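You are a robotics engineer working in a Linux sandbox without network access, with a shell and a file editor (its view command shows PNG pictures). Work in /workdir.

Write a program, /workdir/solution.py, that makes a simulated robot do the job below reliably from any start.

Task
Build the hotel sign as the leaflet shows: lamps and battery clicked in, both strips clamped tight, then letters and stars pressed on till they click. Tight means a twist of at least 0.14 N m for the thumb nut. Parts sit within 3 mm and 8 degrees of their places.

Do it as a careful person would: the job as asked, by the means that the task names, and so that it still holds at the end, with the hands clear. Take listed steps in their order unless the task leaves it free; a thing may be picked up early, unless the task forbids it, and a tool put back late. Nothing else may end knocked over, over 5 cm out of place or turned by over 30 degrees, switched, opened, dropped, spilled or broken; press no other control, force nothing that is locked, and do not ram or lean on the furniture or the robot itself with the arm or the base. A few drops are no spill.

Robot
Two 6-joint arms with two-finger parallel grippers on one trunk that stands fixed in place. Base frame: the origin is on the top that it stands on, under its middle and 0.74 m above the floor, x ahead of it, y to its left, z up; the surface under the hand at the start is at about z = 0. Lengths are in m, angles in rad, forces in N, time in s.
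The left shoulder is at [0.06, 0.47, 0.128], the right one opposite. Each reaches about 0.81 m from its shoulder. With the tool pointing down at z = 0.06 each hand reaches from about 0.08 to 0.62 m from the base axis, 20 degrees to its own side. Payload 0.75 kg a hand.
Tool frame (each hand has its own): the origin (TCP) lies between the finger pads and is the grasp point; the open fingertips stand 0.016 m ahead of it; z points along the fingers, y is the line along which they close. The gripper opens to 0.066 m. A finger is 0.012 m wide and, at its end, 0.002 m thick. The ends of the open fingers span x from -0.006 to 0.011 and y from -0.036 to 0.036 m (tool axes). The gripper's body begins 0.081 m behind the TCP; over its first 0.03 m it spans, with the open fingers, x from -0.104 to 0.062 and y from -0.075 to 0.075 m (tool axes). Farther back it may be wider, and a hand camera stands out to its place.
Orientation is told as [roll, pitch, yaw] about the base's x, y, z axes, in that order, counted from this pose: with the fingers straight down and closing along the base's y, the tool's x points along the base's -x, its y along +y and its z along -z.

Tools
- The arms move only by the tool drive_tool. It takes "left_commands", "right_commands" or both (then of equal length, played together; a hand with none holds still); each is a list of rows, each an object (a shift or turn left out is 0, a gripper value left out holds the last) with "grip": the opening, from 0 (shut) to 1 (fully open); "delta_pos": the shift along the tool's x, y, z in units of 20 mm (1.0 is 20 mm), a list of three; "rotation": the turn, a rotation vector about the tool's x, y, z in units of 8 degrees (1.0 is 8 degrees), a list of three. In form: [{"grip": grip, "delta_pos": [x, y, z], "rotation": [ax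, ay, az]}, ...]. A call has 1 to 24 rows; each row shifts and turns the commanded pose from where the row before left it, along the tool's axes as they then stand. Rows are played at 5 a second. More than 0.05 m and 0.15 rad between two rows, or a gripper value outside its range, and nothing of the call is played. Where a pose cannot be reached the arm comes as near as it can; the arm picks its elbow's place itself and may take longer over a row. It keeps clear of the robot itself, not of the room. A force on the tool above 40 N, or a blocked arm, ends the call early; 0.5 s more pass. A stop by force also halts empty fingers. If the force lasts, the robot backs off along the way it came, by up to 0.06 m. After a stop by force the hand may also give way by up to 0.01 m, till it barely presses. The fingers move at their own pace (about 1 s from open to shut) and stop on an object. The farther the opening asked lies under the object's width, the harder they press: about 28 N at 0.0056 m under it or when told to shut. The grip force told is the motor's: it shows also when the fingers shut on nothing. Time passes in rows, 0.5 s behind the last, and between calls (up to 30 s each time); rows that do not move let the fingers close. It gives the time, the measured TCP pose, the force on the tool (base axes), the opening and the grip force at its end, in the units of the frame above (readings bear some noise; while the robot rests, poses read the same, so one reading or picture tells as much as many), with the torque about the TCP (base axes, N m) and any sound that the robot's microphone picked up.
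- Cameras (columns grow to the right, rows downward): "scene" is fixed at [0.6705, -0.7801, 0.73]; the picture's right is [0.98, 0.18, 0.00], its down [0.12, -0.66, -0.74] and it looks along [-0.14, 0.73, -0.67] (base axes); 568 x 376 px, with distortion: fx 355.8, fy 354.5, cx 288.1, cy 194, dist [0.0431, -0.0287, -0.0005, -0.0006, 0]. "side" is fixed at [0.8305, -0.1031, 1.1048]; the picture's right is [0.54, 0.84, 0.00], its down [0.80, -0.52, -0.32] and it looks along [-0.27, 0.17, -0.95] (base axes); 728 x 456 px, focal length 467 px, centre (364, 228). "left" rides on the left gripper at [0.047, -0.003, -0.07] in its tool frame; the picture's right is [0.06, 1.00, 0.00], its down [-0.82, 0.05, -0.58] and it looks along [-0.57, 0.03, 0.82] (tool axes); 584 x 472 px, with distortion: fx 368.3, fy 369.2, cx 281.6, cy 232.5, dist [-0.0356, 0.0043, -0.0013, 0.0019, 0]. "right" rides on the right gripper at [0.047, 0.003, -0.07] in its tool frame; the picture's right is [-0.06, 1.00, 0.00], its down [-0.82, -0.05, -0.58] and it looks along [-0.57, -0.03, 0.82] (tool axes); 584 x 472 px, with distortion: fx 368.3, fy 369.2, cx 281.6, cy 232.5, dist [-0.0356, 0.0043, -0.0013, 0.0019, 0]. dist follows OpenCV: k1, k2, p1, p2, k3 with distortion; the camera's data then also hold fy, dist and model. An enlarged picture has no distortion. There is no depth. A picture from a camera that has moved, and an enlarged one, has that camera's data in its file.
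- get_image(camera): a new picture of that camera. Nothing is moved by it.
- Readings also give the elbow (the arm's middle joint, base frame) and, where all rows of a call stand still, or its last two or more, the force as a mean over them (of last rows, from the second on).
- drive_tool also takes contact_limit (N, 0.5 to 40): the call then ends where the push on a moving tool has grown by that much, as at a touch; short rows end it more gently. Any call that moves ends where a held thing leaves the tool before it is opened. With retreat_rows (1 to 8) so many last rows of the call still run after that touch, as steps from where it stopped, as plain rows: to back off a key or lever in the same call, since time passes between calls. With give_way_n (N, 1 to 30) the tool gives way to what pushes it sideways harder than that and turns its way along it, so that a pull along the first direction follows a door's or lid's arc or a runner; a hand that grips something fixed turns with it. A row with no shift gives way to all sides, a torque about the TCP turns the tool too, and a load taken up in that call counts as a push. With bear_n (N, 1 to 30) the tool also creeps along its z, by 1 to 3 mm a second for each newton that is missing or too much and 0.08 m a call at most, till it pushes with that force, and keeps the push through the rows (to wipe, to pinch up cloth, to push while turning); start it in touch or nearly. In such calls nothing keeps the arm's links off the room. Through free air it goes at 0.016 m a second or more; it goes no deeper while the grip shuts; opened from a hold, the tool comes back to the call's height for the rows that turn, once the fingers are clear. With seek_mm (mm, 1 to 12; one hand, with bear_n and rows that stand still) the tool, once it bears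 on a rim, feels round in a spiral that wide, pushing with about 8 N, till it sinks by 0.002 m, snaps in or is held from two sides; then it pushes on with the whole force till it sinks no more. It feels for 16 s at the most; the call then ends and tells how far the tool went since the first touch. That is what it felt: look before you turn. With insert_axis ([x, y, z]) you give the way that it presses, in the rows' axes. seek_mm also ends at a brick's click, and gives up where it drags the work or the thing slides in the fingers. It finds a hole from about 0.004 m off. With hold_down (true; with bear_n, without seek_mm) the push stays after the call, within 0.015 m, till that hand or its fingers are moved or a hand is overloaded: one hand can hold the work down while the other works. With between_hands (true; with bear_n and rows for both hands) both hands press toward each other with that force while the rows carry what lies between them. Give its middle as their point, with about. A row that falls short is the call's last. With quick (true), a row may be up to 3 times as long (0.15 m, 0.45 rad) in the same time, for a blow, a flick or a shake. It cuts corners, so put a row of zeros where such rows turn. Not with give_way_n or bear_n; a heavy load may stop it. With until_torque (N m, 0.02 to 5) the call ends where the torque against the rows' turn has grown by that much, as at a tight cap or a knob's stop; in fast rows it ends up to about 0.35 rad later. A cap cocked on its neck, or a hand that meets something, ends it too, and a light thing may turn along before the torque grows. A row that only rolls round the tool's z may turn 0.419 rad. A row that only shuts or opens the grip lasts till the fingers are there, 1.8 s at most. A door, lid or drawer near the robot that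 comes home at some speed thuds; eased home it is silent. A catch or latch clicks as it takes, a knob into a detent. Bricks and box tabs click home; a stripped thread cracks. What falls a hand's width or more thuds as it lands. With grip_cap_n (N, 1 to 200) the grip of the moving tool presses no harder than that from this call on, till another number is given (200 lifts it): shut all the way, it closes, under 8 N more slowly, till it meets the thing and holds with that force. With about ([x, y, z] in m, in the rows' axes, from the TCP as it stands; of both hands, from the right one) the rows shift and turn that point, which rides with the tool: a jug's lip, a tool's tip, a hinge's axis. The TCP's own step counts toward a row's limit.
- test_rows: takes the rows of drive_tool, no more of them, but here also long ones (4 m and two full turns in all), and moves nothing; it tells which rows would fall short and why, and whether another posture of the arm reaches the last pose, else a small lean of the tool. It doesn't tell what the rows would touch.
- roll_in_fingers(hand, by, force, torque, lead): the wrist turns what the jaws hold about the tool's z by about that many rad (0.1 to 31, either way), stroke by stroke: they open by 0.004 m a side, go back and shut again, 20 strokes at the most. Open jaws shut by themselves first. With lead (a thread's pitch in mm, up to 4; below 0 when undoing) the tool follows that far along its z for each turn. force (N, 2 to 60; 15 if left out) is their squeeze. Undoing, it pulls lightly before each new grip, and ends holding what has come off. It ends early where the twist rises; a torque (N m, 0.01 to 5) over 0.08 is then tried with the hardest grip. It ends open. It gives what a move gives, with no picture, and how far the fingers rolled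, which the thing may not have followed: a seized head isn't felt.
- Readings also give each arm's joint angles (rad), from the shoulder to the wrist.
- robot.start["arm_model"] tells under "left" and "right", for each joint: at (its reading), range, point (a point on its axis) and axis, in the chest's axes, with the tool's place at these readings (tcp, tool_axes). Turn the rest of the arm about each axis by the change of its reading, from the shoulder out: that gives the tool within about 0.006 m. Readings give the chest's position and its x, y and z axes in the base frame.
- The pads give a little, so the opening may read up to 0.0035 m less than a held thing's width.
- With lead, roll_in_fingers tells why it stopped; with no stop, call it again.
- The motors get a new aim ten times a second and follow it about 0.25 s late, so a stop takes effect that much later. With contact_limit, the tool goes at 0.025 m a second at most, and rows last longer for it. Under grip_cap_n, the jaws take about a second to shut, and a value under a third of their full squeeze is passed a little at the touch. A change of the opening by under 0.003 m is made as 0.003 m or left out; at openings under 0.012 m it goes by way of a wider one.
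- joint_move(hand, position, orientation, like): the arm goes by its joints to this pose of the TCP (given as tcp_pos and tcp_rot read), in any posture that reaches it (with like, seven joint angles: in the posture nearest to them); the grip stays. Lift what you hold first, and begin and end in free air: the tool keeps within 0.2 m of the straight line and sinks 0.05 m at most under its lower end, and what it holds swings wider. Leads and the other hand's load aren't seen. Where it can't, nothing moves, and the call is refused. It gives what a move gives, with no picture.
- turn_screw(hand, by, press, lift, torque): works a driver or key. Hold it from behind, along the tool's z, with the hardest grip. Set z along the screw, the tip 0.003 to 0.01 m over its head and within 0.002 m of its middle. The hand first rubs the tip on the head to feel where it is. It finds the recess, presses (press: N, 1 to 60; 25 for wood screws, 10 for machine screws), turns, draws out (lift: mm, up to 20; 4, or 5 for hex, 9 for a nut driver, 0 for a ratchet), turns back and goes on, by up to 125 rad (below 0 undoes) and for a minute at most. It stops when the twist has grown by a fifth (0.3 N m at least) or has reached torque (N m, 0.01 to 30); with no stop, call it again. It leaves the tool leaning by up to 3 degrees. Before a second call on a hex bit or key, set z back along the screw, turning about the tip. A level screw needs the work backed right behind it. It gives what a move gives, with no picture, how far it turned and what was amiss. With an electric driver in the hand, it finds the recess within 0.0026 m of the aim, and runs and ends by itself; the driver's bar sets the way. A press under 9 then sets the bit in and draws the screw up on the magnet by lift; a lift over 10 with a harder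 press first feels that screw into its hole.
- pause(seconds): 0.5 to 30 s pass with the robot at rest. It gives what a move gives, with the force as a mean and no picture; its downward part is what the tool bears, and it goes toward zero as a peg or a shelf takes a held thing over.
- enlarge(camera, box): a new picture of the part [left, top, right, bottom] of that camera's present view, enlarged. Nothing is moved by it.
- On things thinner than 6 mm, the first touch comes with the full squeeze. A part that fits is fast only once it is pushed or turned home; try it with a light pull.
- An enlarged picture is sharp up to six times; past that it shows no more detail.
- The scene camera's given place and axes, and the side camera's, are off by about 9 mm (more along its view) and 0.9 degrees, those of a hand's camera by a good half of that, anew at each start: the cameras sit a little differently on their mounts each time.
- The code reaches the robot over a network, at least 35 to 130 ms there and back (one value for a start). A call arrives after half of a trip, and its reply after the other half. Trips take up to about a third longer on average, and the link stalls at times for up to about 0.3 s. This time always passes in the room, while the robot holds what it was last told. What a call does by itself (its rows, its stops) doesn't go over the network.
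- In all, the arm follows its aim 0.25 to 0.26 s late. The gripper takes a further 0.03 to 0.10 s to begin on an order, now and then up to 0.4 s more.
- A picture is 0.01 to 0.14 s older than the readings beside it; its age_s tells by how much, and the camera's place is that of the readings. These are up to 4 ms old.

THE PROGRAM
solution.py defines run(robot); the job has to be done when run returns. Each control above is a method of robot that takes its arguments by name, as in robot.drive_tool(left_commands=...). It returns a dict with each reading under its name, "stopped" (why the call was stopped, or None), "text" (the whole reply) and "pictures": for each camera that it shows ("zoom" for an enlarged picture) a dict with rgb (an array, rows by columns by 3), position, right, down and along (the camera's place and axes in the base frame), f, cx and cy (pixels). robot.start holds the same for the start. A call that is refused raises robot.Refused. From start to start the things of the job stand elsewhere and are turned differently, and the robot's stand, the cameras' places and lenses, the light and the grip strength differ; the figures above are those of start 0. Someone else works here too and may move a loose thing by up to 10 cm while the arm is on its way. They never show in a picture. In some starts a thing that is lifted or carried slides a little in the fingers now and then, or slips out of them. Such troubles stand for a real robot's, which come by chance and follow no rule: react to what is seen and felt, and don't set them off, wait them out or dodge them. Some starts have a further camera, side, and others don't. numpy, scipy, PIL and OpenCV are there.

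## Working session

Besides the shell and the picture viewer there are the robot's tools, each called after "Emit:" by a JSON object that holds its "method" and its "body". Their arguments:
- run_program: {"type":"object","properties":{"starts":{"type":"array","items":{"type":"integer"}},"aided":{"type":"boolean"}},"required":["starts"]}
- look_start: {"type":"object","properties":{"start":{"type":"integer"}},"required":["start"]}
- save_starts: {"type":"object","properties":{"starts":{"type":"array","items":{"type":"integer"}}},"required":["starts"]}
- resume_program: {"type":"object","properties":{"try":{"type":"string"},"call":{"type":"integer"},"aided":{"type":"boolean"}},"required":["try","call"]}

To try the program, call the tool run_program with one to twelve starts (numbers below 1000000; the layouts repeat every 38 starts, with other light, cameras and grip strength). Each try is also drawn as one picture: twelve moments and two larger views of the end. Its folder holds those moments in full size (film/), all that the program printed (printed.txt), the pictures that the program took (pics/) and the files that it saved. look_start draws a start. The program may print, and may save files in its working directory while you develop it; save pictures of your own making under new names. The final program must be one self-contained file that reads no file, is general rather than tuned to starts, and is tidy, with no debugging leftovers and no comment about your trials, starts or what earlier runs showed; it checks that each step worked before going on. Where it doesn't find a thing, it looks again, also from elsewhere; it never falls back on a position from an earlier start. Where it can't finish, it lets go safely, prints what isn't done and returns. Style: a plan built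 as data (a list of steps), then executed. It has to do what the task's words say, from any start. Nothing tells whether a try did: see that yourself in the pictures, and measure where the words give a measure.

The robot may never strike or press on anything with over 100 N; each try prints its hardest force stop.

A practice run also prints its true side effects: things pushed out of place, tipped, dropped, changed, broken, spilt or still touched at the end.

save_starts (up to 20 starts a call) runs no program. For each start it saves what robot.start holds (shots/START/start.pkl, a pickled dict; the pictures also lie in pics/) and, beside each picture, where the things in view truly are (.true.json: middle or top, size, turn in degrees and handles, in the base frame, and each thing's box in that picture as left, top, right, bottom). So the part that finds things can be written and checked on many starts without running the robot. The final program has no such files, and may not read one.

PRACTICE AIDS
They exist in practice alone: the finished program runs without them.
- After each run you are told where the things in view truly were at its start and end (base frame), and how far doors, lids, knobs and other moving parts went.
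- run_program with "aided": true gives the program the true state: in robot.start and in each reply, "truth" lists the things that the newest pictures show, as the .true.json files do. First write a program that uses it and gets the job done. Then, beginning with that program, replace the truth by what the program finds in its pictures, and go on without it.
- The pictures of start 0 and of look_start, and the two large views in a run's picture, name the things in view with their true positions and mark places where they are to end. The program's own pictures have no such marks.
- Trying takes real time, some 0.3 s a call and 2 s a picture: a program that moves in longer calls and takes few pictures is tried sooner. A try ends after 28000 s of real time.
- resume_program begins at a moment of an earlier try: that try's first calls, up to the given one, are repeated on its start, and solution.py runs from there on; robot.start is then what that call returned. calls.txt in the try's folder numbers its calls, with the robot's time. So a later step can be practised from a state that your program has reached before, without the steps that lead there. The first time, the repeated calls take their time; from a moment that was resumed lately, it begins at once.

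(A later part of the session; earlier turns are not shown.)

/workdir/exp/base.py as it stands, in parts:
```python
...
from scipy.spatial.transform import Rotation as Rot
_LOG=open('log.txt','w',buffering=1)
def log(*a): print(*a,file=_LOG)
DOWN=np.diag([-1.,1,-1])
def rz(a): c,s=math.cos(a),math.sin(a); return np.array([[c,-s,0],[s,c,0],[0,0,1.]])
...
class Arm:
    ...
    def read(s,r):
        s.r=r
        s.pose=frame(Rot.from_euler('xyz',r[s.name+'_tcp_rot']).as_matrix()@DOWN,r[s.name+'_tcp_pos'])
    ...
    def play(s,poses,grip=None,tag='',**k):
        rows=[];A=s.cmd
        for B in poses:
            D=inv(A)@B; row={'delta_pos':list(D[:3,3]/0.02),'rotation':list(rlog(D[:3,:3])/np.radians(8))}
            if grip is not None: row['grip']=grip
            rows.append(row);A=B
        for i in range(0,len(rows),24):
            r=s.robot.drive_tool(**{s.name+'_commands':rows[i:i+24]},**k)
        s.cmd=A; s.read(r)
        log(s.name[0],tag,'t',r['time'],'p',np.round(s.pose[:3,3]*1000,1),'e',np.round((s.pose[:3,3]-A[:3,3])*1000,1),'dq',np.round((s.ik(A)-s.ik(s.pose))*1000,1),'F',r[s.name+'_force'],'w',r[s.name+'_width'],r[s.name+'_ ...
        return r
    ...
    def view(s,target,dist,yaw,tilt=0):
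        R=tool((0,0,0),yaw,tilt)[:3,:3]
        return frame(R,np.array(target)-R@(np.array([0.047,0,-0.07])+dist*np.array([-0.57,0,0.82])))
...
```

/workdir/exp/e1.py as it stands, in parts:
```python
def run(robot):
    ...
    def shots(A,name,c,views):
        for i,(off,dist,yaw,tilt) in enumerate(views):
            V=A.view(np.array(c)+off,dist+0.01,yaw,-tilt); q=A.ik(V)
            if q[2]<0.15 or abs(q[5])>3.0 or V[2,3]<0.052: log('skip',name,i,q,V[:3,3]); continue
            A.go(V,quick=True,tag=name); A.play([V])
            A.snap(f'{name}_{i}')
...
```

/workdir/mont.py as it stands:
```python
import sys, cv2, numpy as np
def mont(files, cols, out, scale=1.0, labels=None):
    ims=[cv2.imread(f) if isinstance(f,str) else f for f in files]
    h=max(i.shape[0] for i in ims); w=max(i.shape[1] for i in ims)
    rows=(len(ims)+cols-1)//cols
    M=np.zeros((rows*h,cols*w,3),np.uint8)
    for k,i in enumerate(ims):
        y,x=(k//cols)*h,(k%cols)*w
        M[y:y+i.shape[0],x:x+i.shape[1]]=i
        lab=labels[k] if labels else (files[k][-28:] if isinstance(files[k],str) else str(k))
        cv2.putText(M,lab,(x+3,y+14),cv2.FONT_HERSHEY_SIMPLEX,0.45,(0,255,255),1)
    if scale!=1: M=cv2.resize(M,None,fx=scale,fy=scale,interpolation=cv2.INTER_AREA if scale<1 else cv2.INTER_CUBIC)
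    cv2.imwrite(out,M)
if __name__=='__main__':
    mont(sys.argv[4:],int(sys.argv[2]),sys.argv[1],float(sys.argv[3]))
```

```bash
cd /workdir; python3 - <<'E'
s=open('exp/base.py').read()
s=s.replace("DOWN=np.diag","_LOG=open('log.txt','w',buffering=1)\ndef log(*a): print(*a,file=_LOG)\nDOWN=np.diag",1).replace("        print(s.name[0]","        log(s.name[0]")
open('exp/base.py','w').write(s)
s=open('exp/e1.py').read()
s=s.replace("V=A.view(np.array(c)+off,dist,yaw,tilt)","V=A.view(np.array(c)+off,dist+0.01,yaw,-tilt)").replace("V[2,3]<0.06: print(","V[2,3]<0.052: log(")
open('exp/e1.py','w').write(s)
E
cat exp/base.py exp/e1.py > solution.py
```

```text
(no output)
```

Emit:
{"method": "run_program", "body": {"starts": [3], "aided": true}}

```text
start 3: the program ran to its end; ended at 127 s after 151 calls; force stops 0; side effects: none; picture: runs/007_start3/film.png
truly, at the start (base frame, m): light box case middle [0.424, -0.127, 0.024], turned -106.0 degrees; letter strip middle [0.48, -0.443, 0.022], turned 180.0 degrees; star strip middle [0.48, -0.525, 0.022], turned 180.0 degrees; clamp bar middle [0.41, -0.379, 0.02], turned 90.0 degrees; clamp bar middle [0.41, -0.327, 0.02], turned 90.0 degrees; lamp module middle [0.448, 0.153, 0.013], turned -6.0 degrees; lamp module middle [0.324, 0.314, 0.01], turned -88.0 degrees; lamp module middle [0.429, 0.33, 0.01], turned -172.0 degrees; lamp module middle [0.352, 0.264, 0.013], turned -165.0 degrees; battery pack middle [0.535, -0.355, 0.014], turned 90.0 degrees; thumb nut middle [0.582, -0.386, 0.013], turned 121.0 degrees; thumb nut middle [0.6, -0.328, 0.013], turned 90.0 degrees; h-shaped letter middle [0.517, 0.195, 0.013], turned 90.0 degrees; o-shaped letter middle [0.588, 0.136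, 0.013], turned -97.0 degrees; t-shaped letter middle [0.586, 0.302, 0.013], turned 69.0 degrees; e-shaped letter middle [0.348, 0.139, 0.013], turned 125.0 degrees
truly, at the end (base frame, m): light box case middle [0.424, -0.127, 0.024], turned -106.0 degrees; letter strip middle [0.48, -0.443, 0.022], turned 180.0 degrees; star strip middle [0.48, -0.525, 0.022], turned 180.0 degrees; clamp bar middle [0.41, -0.379, 0.02], turned 90.0 degrees; clamp bar middle [0.41, -0.327, 0.02], turned 90.0 degrees; lamp module middle [0.448, 0.153, 0.013], turned -6.0 degrees; lamp module middle [0.324, 0.314, 0.01], turned -88.0 degrees; lamp module middle [0.429, 0.33, 0.01], turned -172.0 degrees; lamp module middle [0.352, 0.264, 0.013], turned -165.0 degrees; battery pack middle [0.535, -0.355, 0.014], turned 90.0 degrees; thumb nut middle [0.582, -0.386, 0.013], turned 121.0 degrees; thumb nut middle [0.6, -0.328, 0.013], turned 90.0 degrees; h-shaped letter middle [0.517, 0.195, 0.013], turned 90.0 degrees; o-shaped letter middle [0.588, 0.136, 0.013], turned -97.0 degrees; t-shaped letter middle [0.586, 0.302, 0.013], turned 69.0 degrees; e-shaped letter middle [0.348, 0.139, 0.013], turned 125.0 degrees
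real 184.85433983802795
```

```bash
cd /workdir; d=$(ls -d runs/*start3 | tail -1); grep skip $d/log.txt | cut -c1-14 | tr '\n' ' '; ls $d/*.pkl | wc -l; cd $d; python3 ../../mont.py ../../tmp/m.png 4 0.75 case_*.png bar*.png
```

```text
skip o 0 [-0.5 skip o 1 [-0.5 skip t 2 [-0.3 50
```

View /workdir/tmp/m.png

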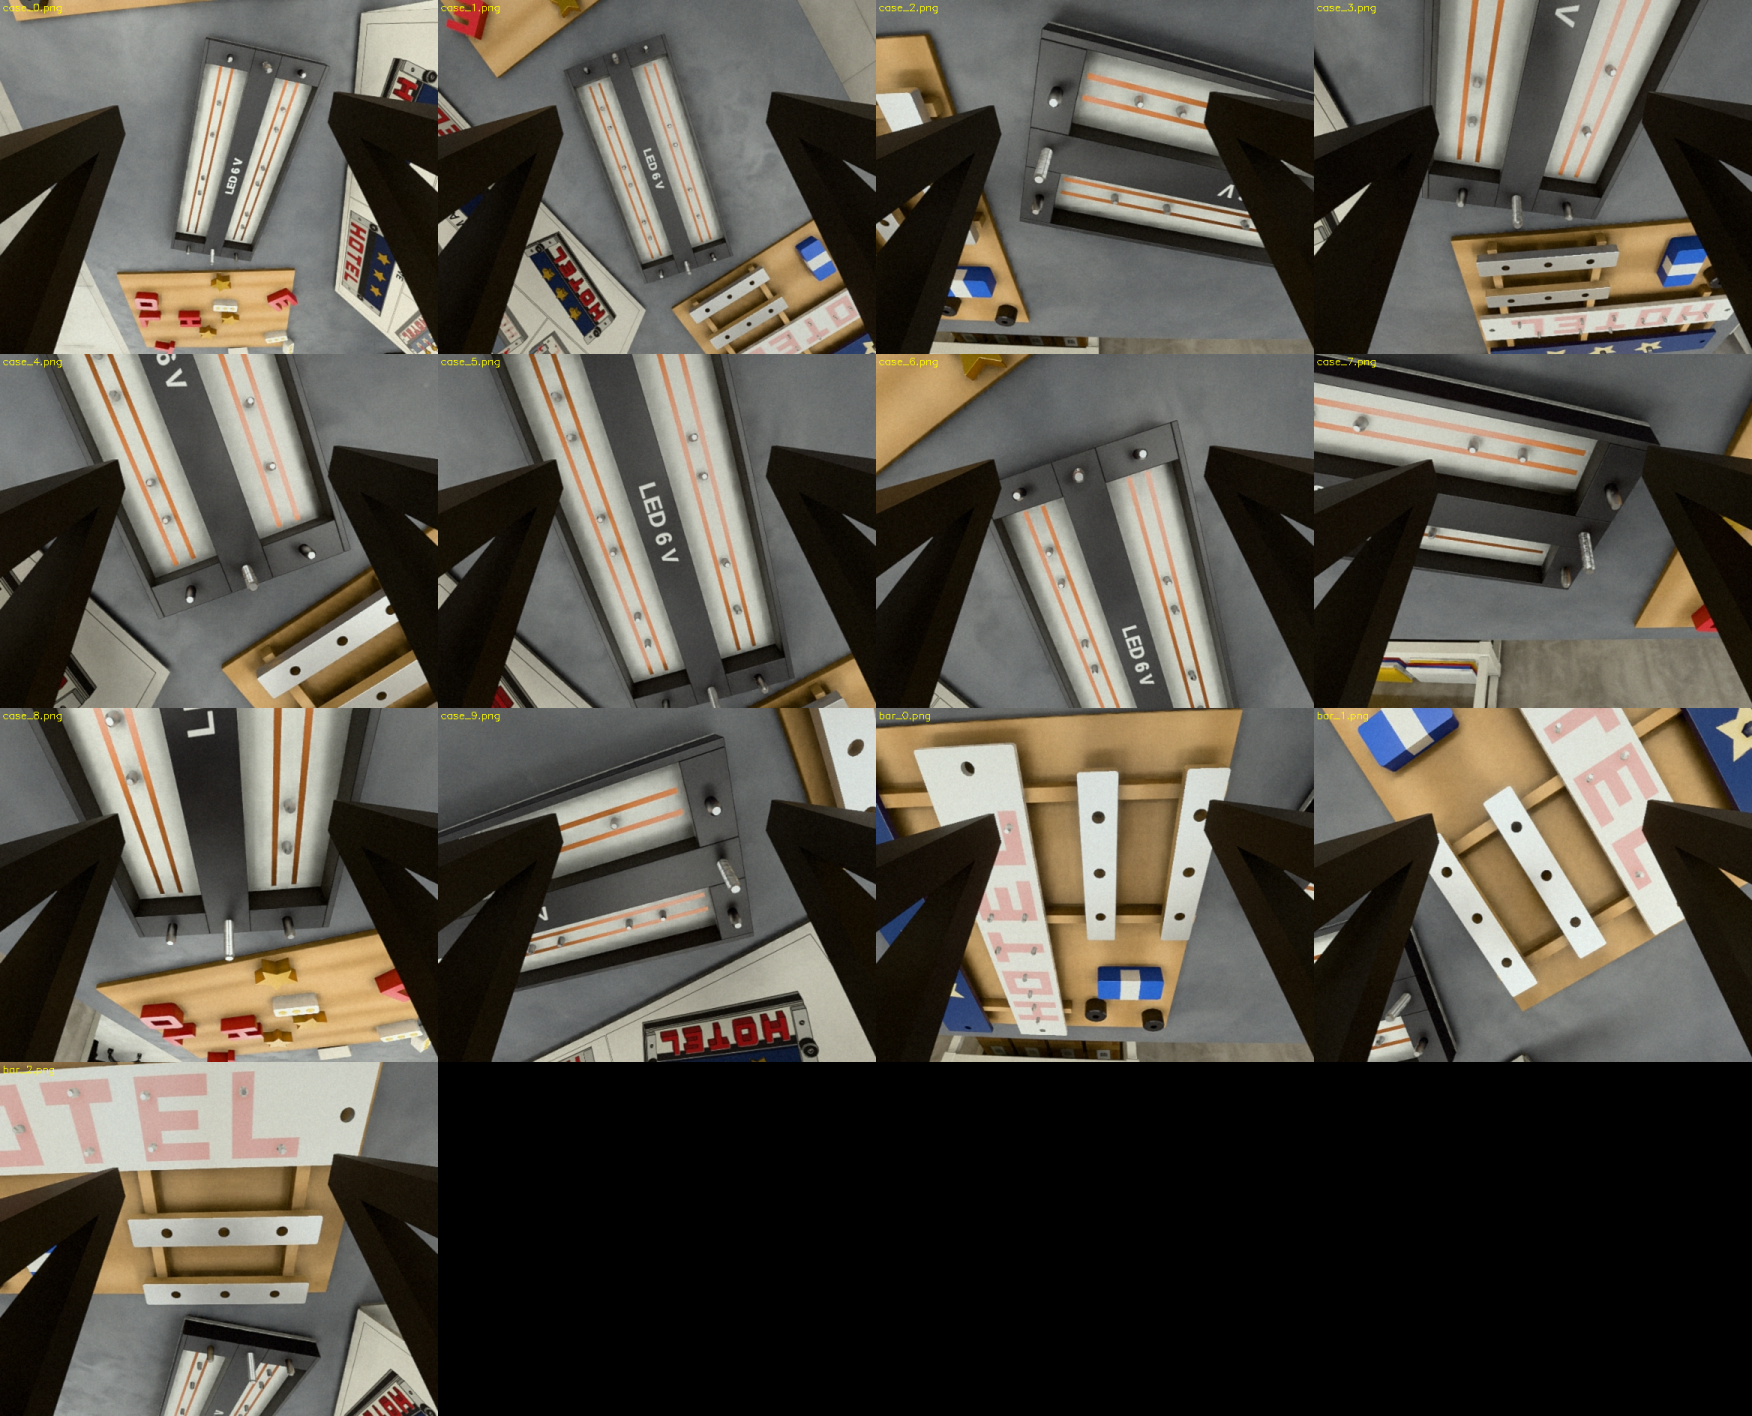

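```bash
cd /workdir/runs/007_start3; python3 - <<'E'
import sys; sys.path.insert(0,'/workdir')
from mont import *
n='lamp_0 lamp_1 h_0 h_2 o_2 t_0 e_0 e_2 l_0 l_2 s_0 s_2 bat_0 bat_1 nut_0 nut_1 ss_0 ss_1 ls_2 ls_7'.split()
mont([cv2.imread(k+'.png')[90:370,130:470] for k in n],5,'/workdir/tmp/m.png',1,n)
E
```

```text
(no output)
```

View /workdir/tmp/m.png

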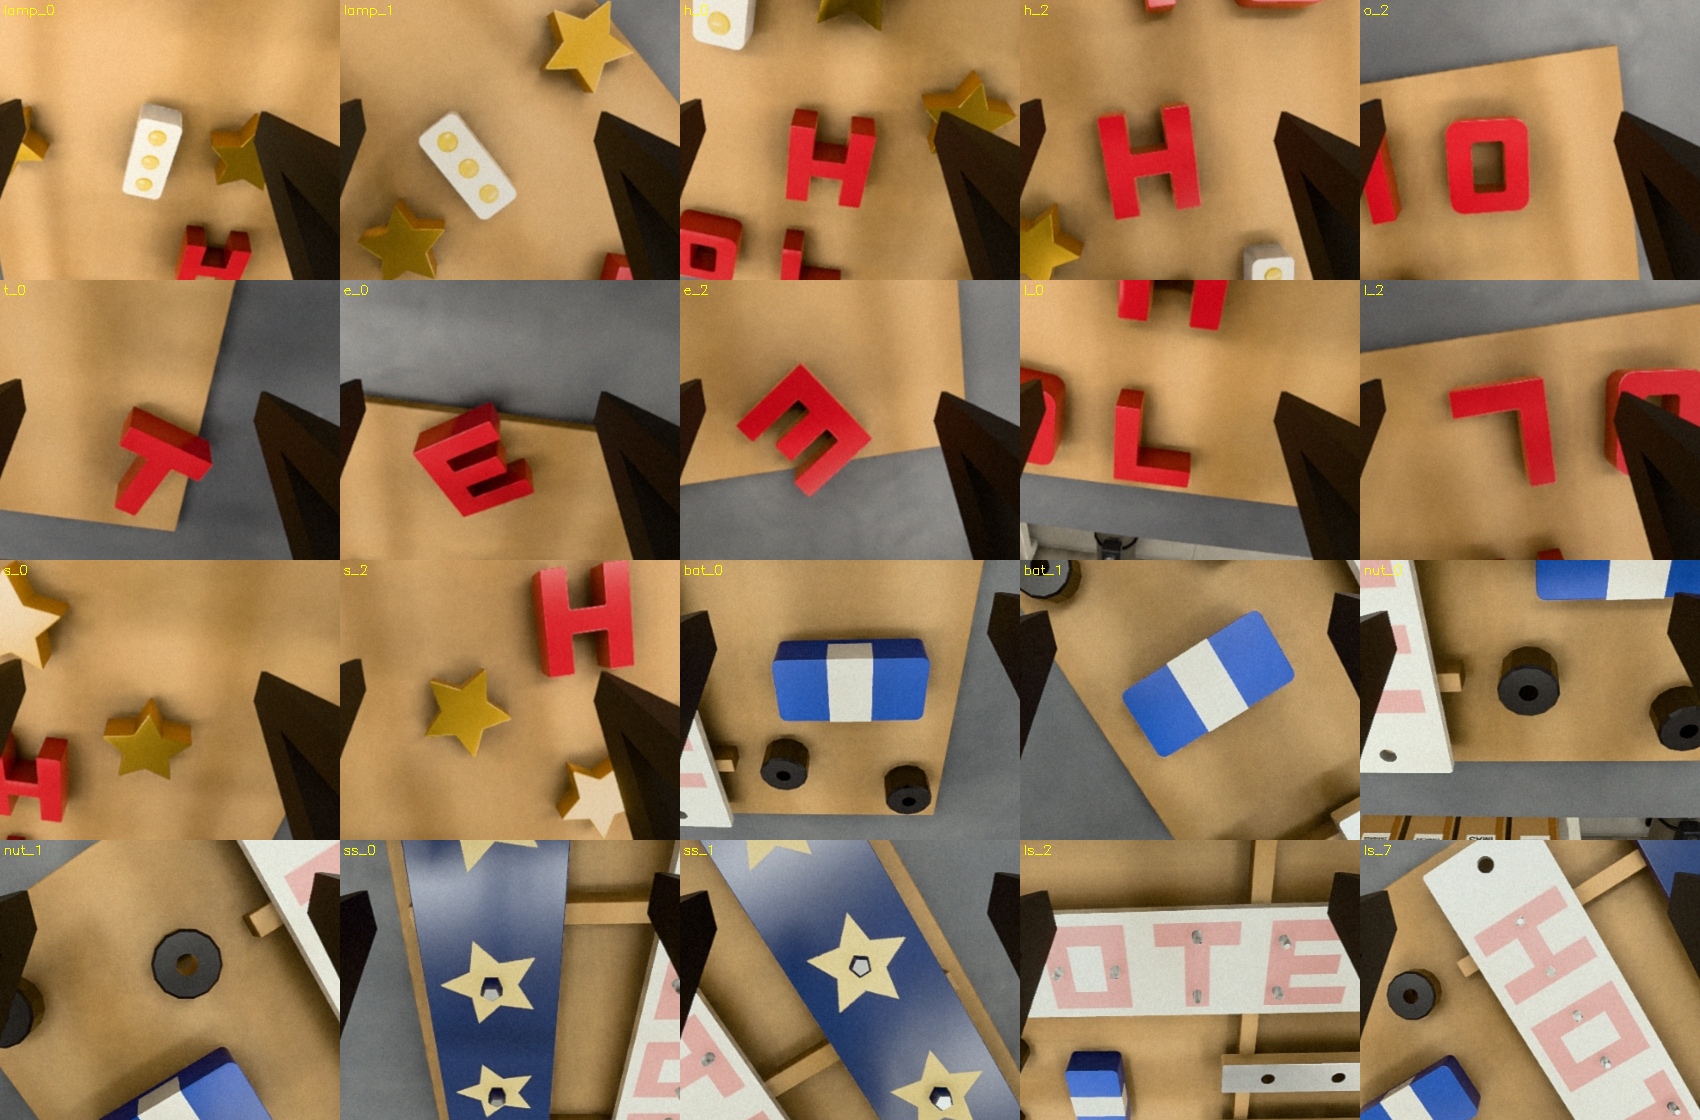

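```bash
cd /workdir; cat > rect.py <<'E'
import pickle, numpy as np, cv2
def load(f):
    p=pickle.load(open(f,'rb')); K=np.array([[p['f'],0,p['cx']],[0,p.get('fy',p['f']),p['cy']],[0,0,1]])
    return p,K,np.array(p.get('dist',np.zeros(5)))
def rectify(p,K,D,rv,tv,z,xr,yr,res,grid=0.01):
    xs=np.arange(xr[0],xr[1],res); ys=np.arange(yr[1],yr[0],-res); X,Y=np.meshgrid(xs,ys)
    uv=cv2.projectPoints(np.stack([X,Y,0*X+z],-1).reshape(-1,3),rv,tv,K,D)[0].reshape(X.shape+(2,)).astype(np.float32)
    im=cv2.remap(p['rgb'][:,:,::-1].copy(),uv[...,0],uv[...,1],cv2.INTER_CUBIC)
    for x in np.arange(np.ceil(xr[0]/grid)*grid,xr[1],grid):
        for y in np.arange(np.ceil(yr[0]/grid)*grid,yr[1],grid):
            cv2.drawMarker(im,(int(round((x-xr[0])/res)),int(round((yr[1]-y)/res))),(0,255,0) if abs(x)>1e-6 and abs(y)>1e-6 else (255,0,255),cv2.MARKER_CROSS,5,1)
    return im
E
python3 - <<'E'
from rect import *
p,K,D=load('runs/007_start3/case_1.pkl')
im=cv2.resize(p['rgb'][20:400,140:420,::-1],None,fx=3,fy=3,interpolation=cv2.INTER_CUBIC)
cv2.imwrite('tmp/m.png',im)
E
```

```text
(no output)
```

View /workdir/tmp/m.png

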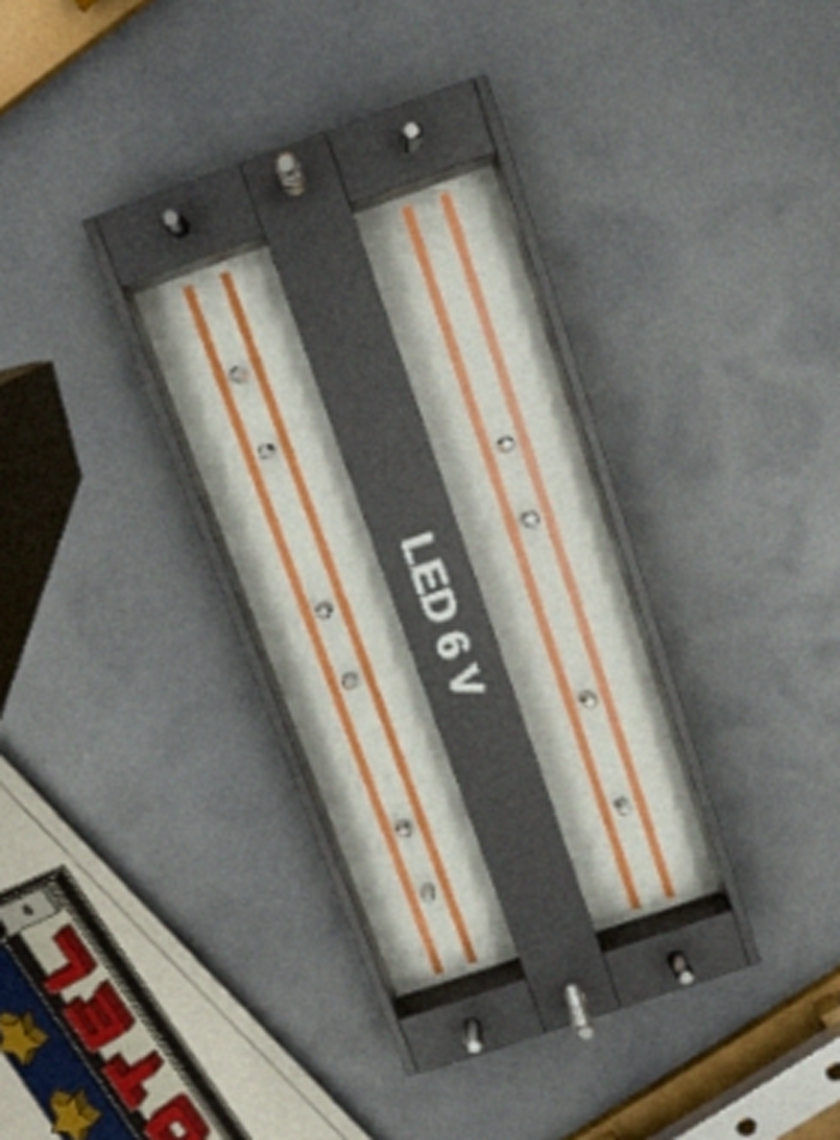

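```bash
cd /workdir; python3 - <<'E'
from rect import *
p,K,D=load('runs/007_start3/case_1.pkl')
uv=(np.array([[84,222],[486,73],[760,960],[413,1073]])+0.5)/3-0.5+[140,20]
P=np.array([[-.142,-.061,.022],[-.142,.061,.022],[.142,.061,.022],[.142,-.061,.022]])
ok,rv,tv=cv2.solvePnP(P,uv,K,D,flags=cv2.SOLVEPNP_IPPE)
print(cv2.projectPoints(P,rv,tv,K,D)[0][:,0]-uv)
R=cv2.Rodrigues(rv)[0]; print('cam in case',-R.T@tv.ravel(), p['position'])
a=rectify(p,K,D,rv,tv,0.022,(-.15,.15),(-.065,.065),0.0002)
b=rectify(p,K,D,rv,tv,0.006,(-.15,.15),(-.065,.065),0.0002)
cv2.imwrite('tmp/m.png',np.vstack([a,b]))
E
```

```text
[[ -43.30103518   61.07322478]
 [-173.24366088  247.44451886]
 [  37.56384604  -54.71760618]
 [ 156.06326212 -219.99244249]]
cam in case [-0.03208253 -0.01226887 -0.31515251] [ 0.4543 -0.0804  0.3621]
```

View /workdir/tmp/m.png

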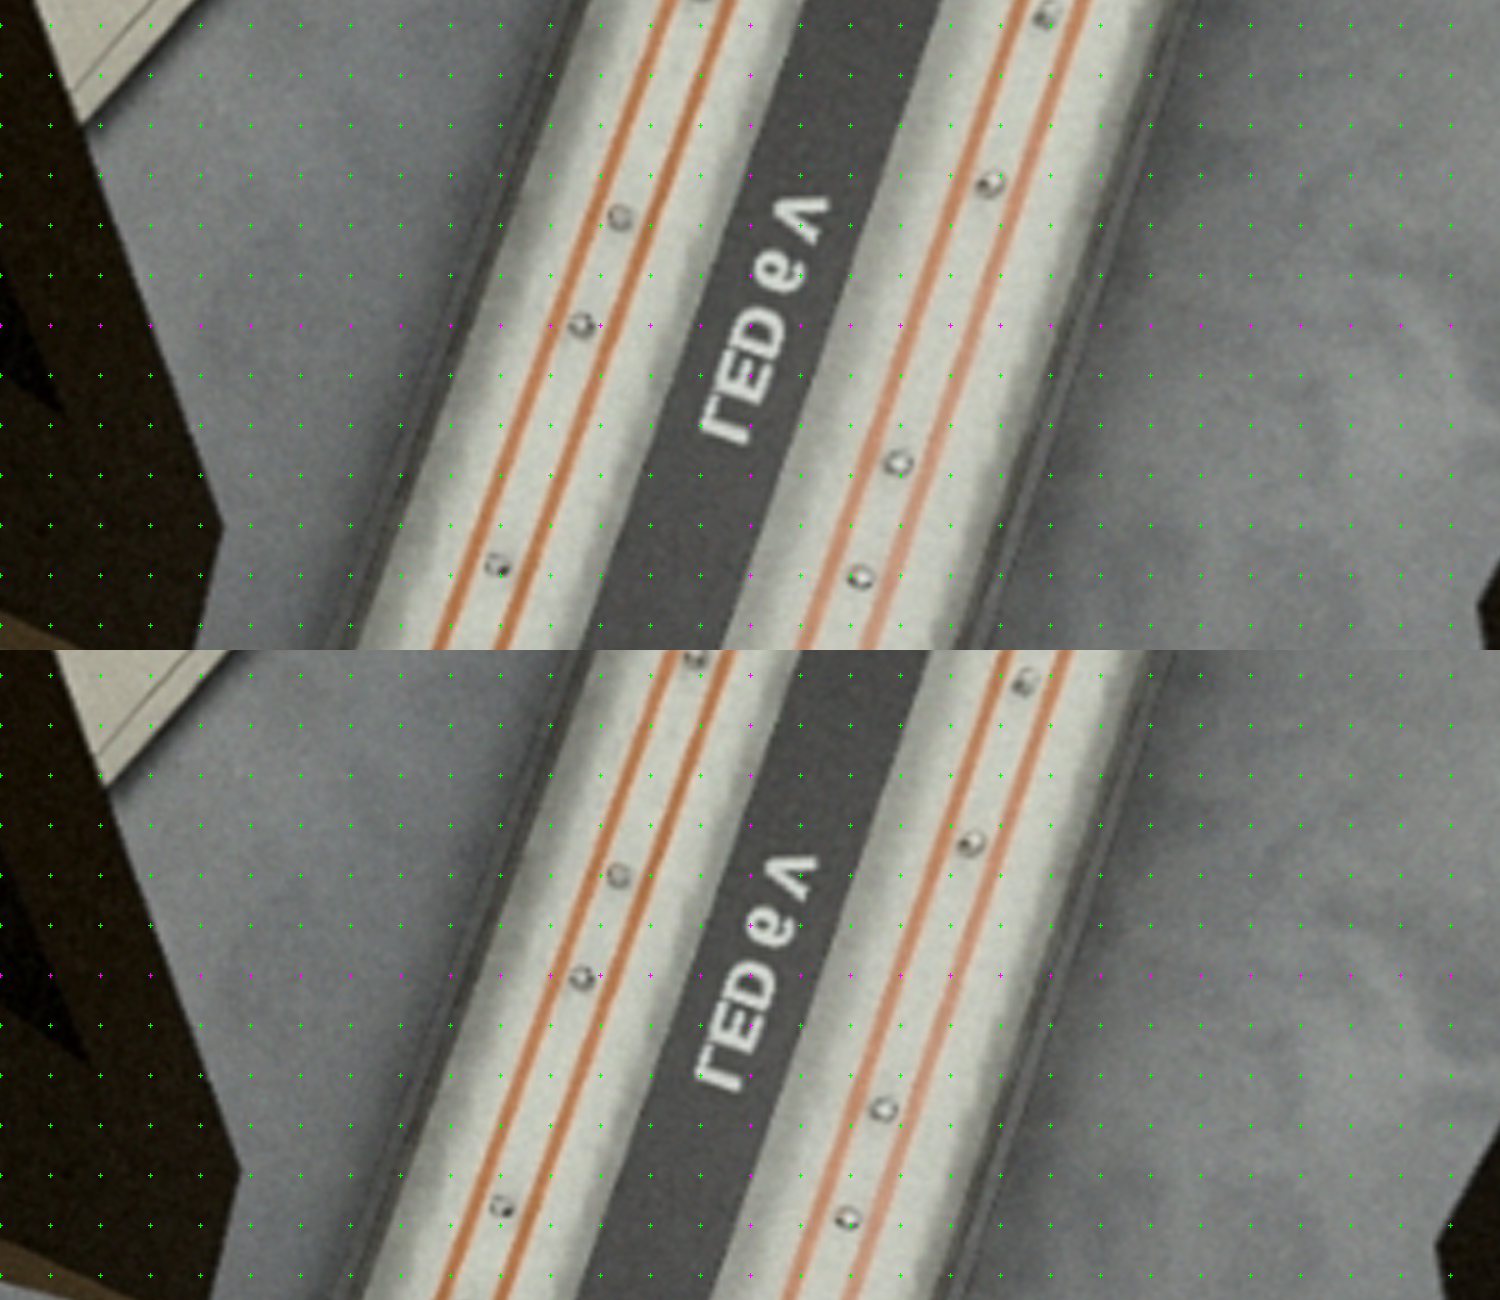

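```bash
cd /workdir; python3 - <<'E'
from rect import *
p,K,D=load('runs/007_start3/case_1.pkl')
uv=(np.array([[84,222],[486,73],[760,960],[413,1073]])+0.5)/3-0.5+[140,20]
P=np.array([[-.142,-.061,.022],[-.142,.061,.022],[.142,.061,.022],[.142,-.061,.022]])
ok,rv,tv=cv2.solvePnP(P,uv,K,D,flags=cv2.SOLVEPNP_SQPNP)
rv,tv=cv2.solvePnPRefineLM(P,uv,K,D,rv,tv)
print(cv2.projectPoints(P,rv,tv,K,D)[0][:,0]-uv)
R=cv2.Rodrigues(rv)[0]; print('cam in case',-R.T@tv.ravel(), p['position'])
a=rectify(p,K,D,rv,tv,0.022,(-.15,.15),(-.065,.065),0.00025)
b=rectify(p,K,D,rv,tv,0.006,(-.15,.15),(-.065,.065),0.00025)
cv2.imwrite('tmp/m.png',np.vstack([a,b]))
E
```

```text
[[-0.20822288  0.24892794]
 [ 0.30076111  0.11533492]
 [ 0.64166297 -0.39087527]
 [-0.76598452 -0.02487446]]
cam in case [-0.05732741  0.00769419  0.3541244 ] [ 0.4543 -0.0804  0.3621]
```

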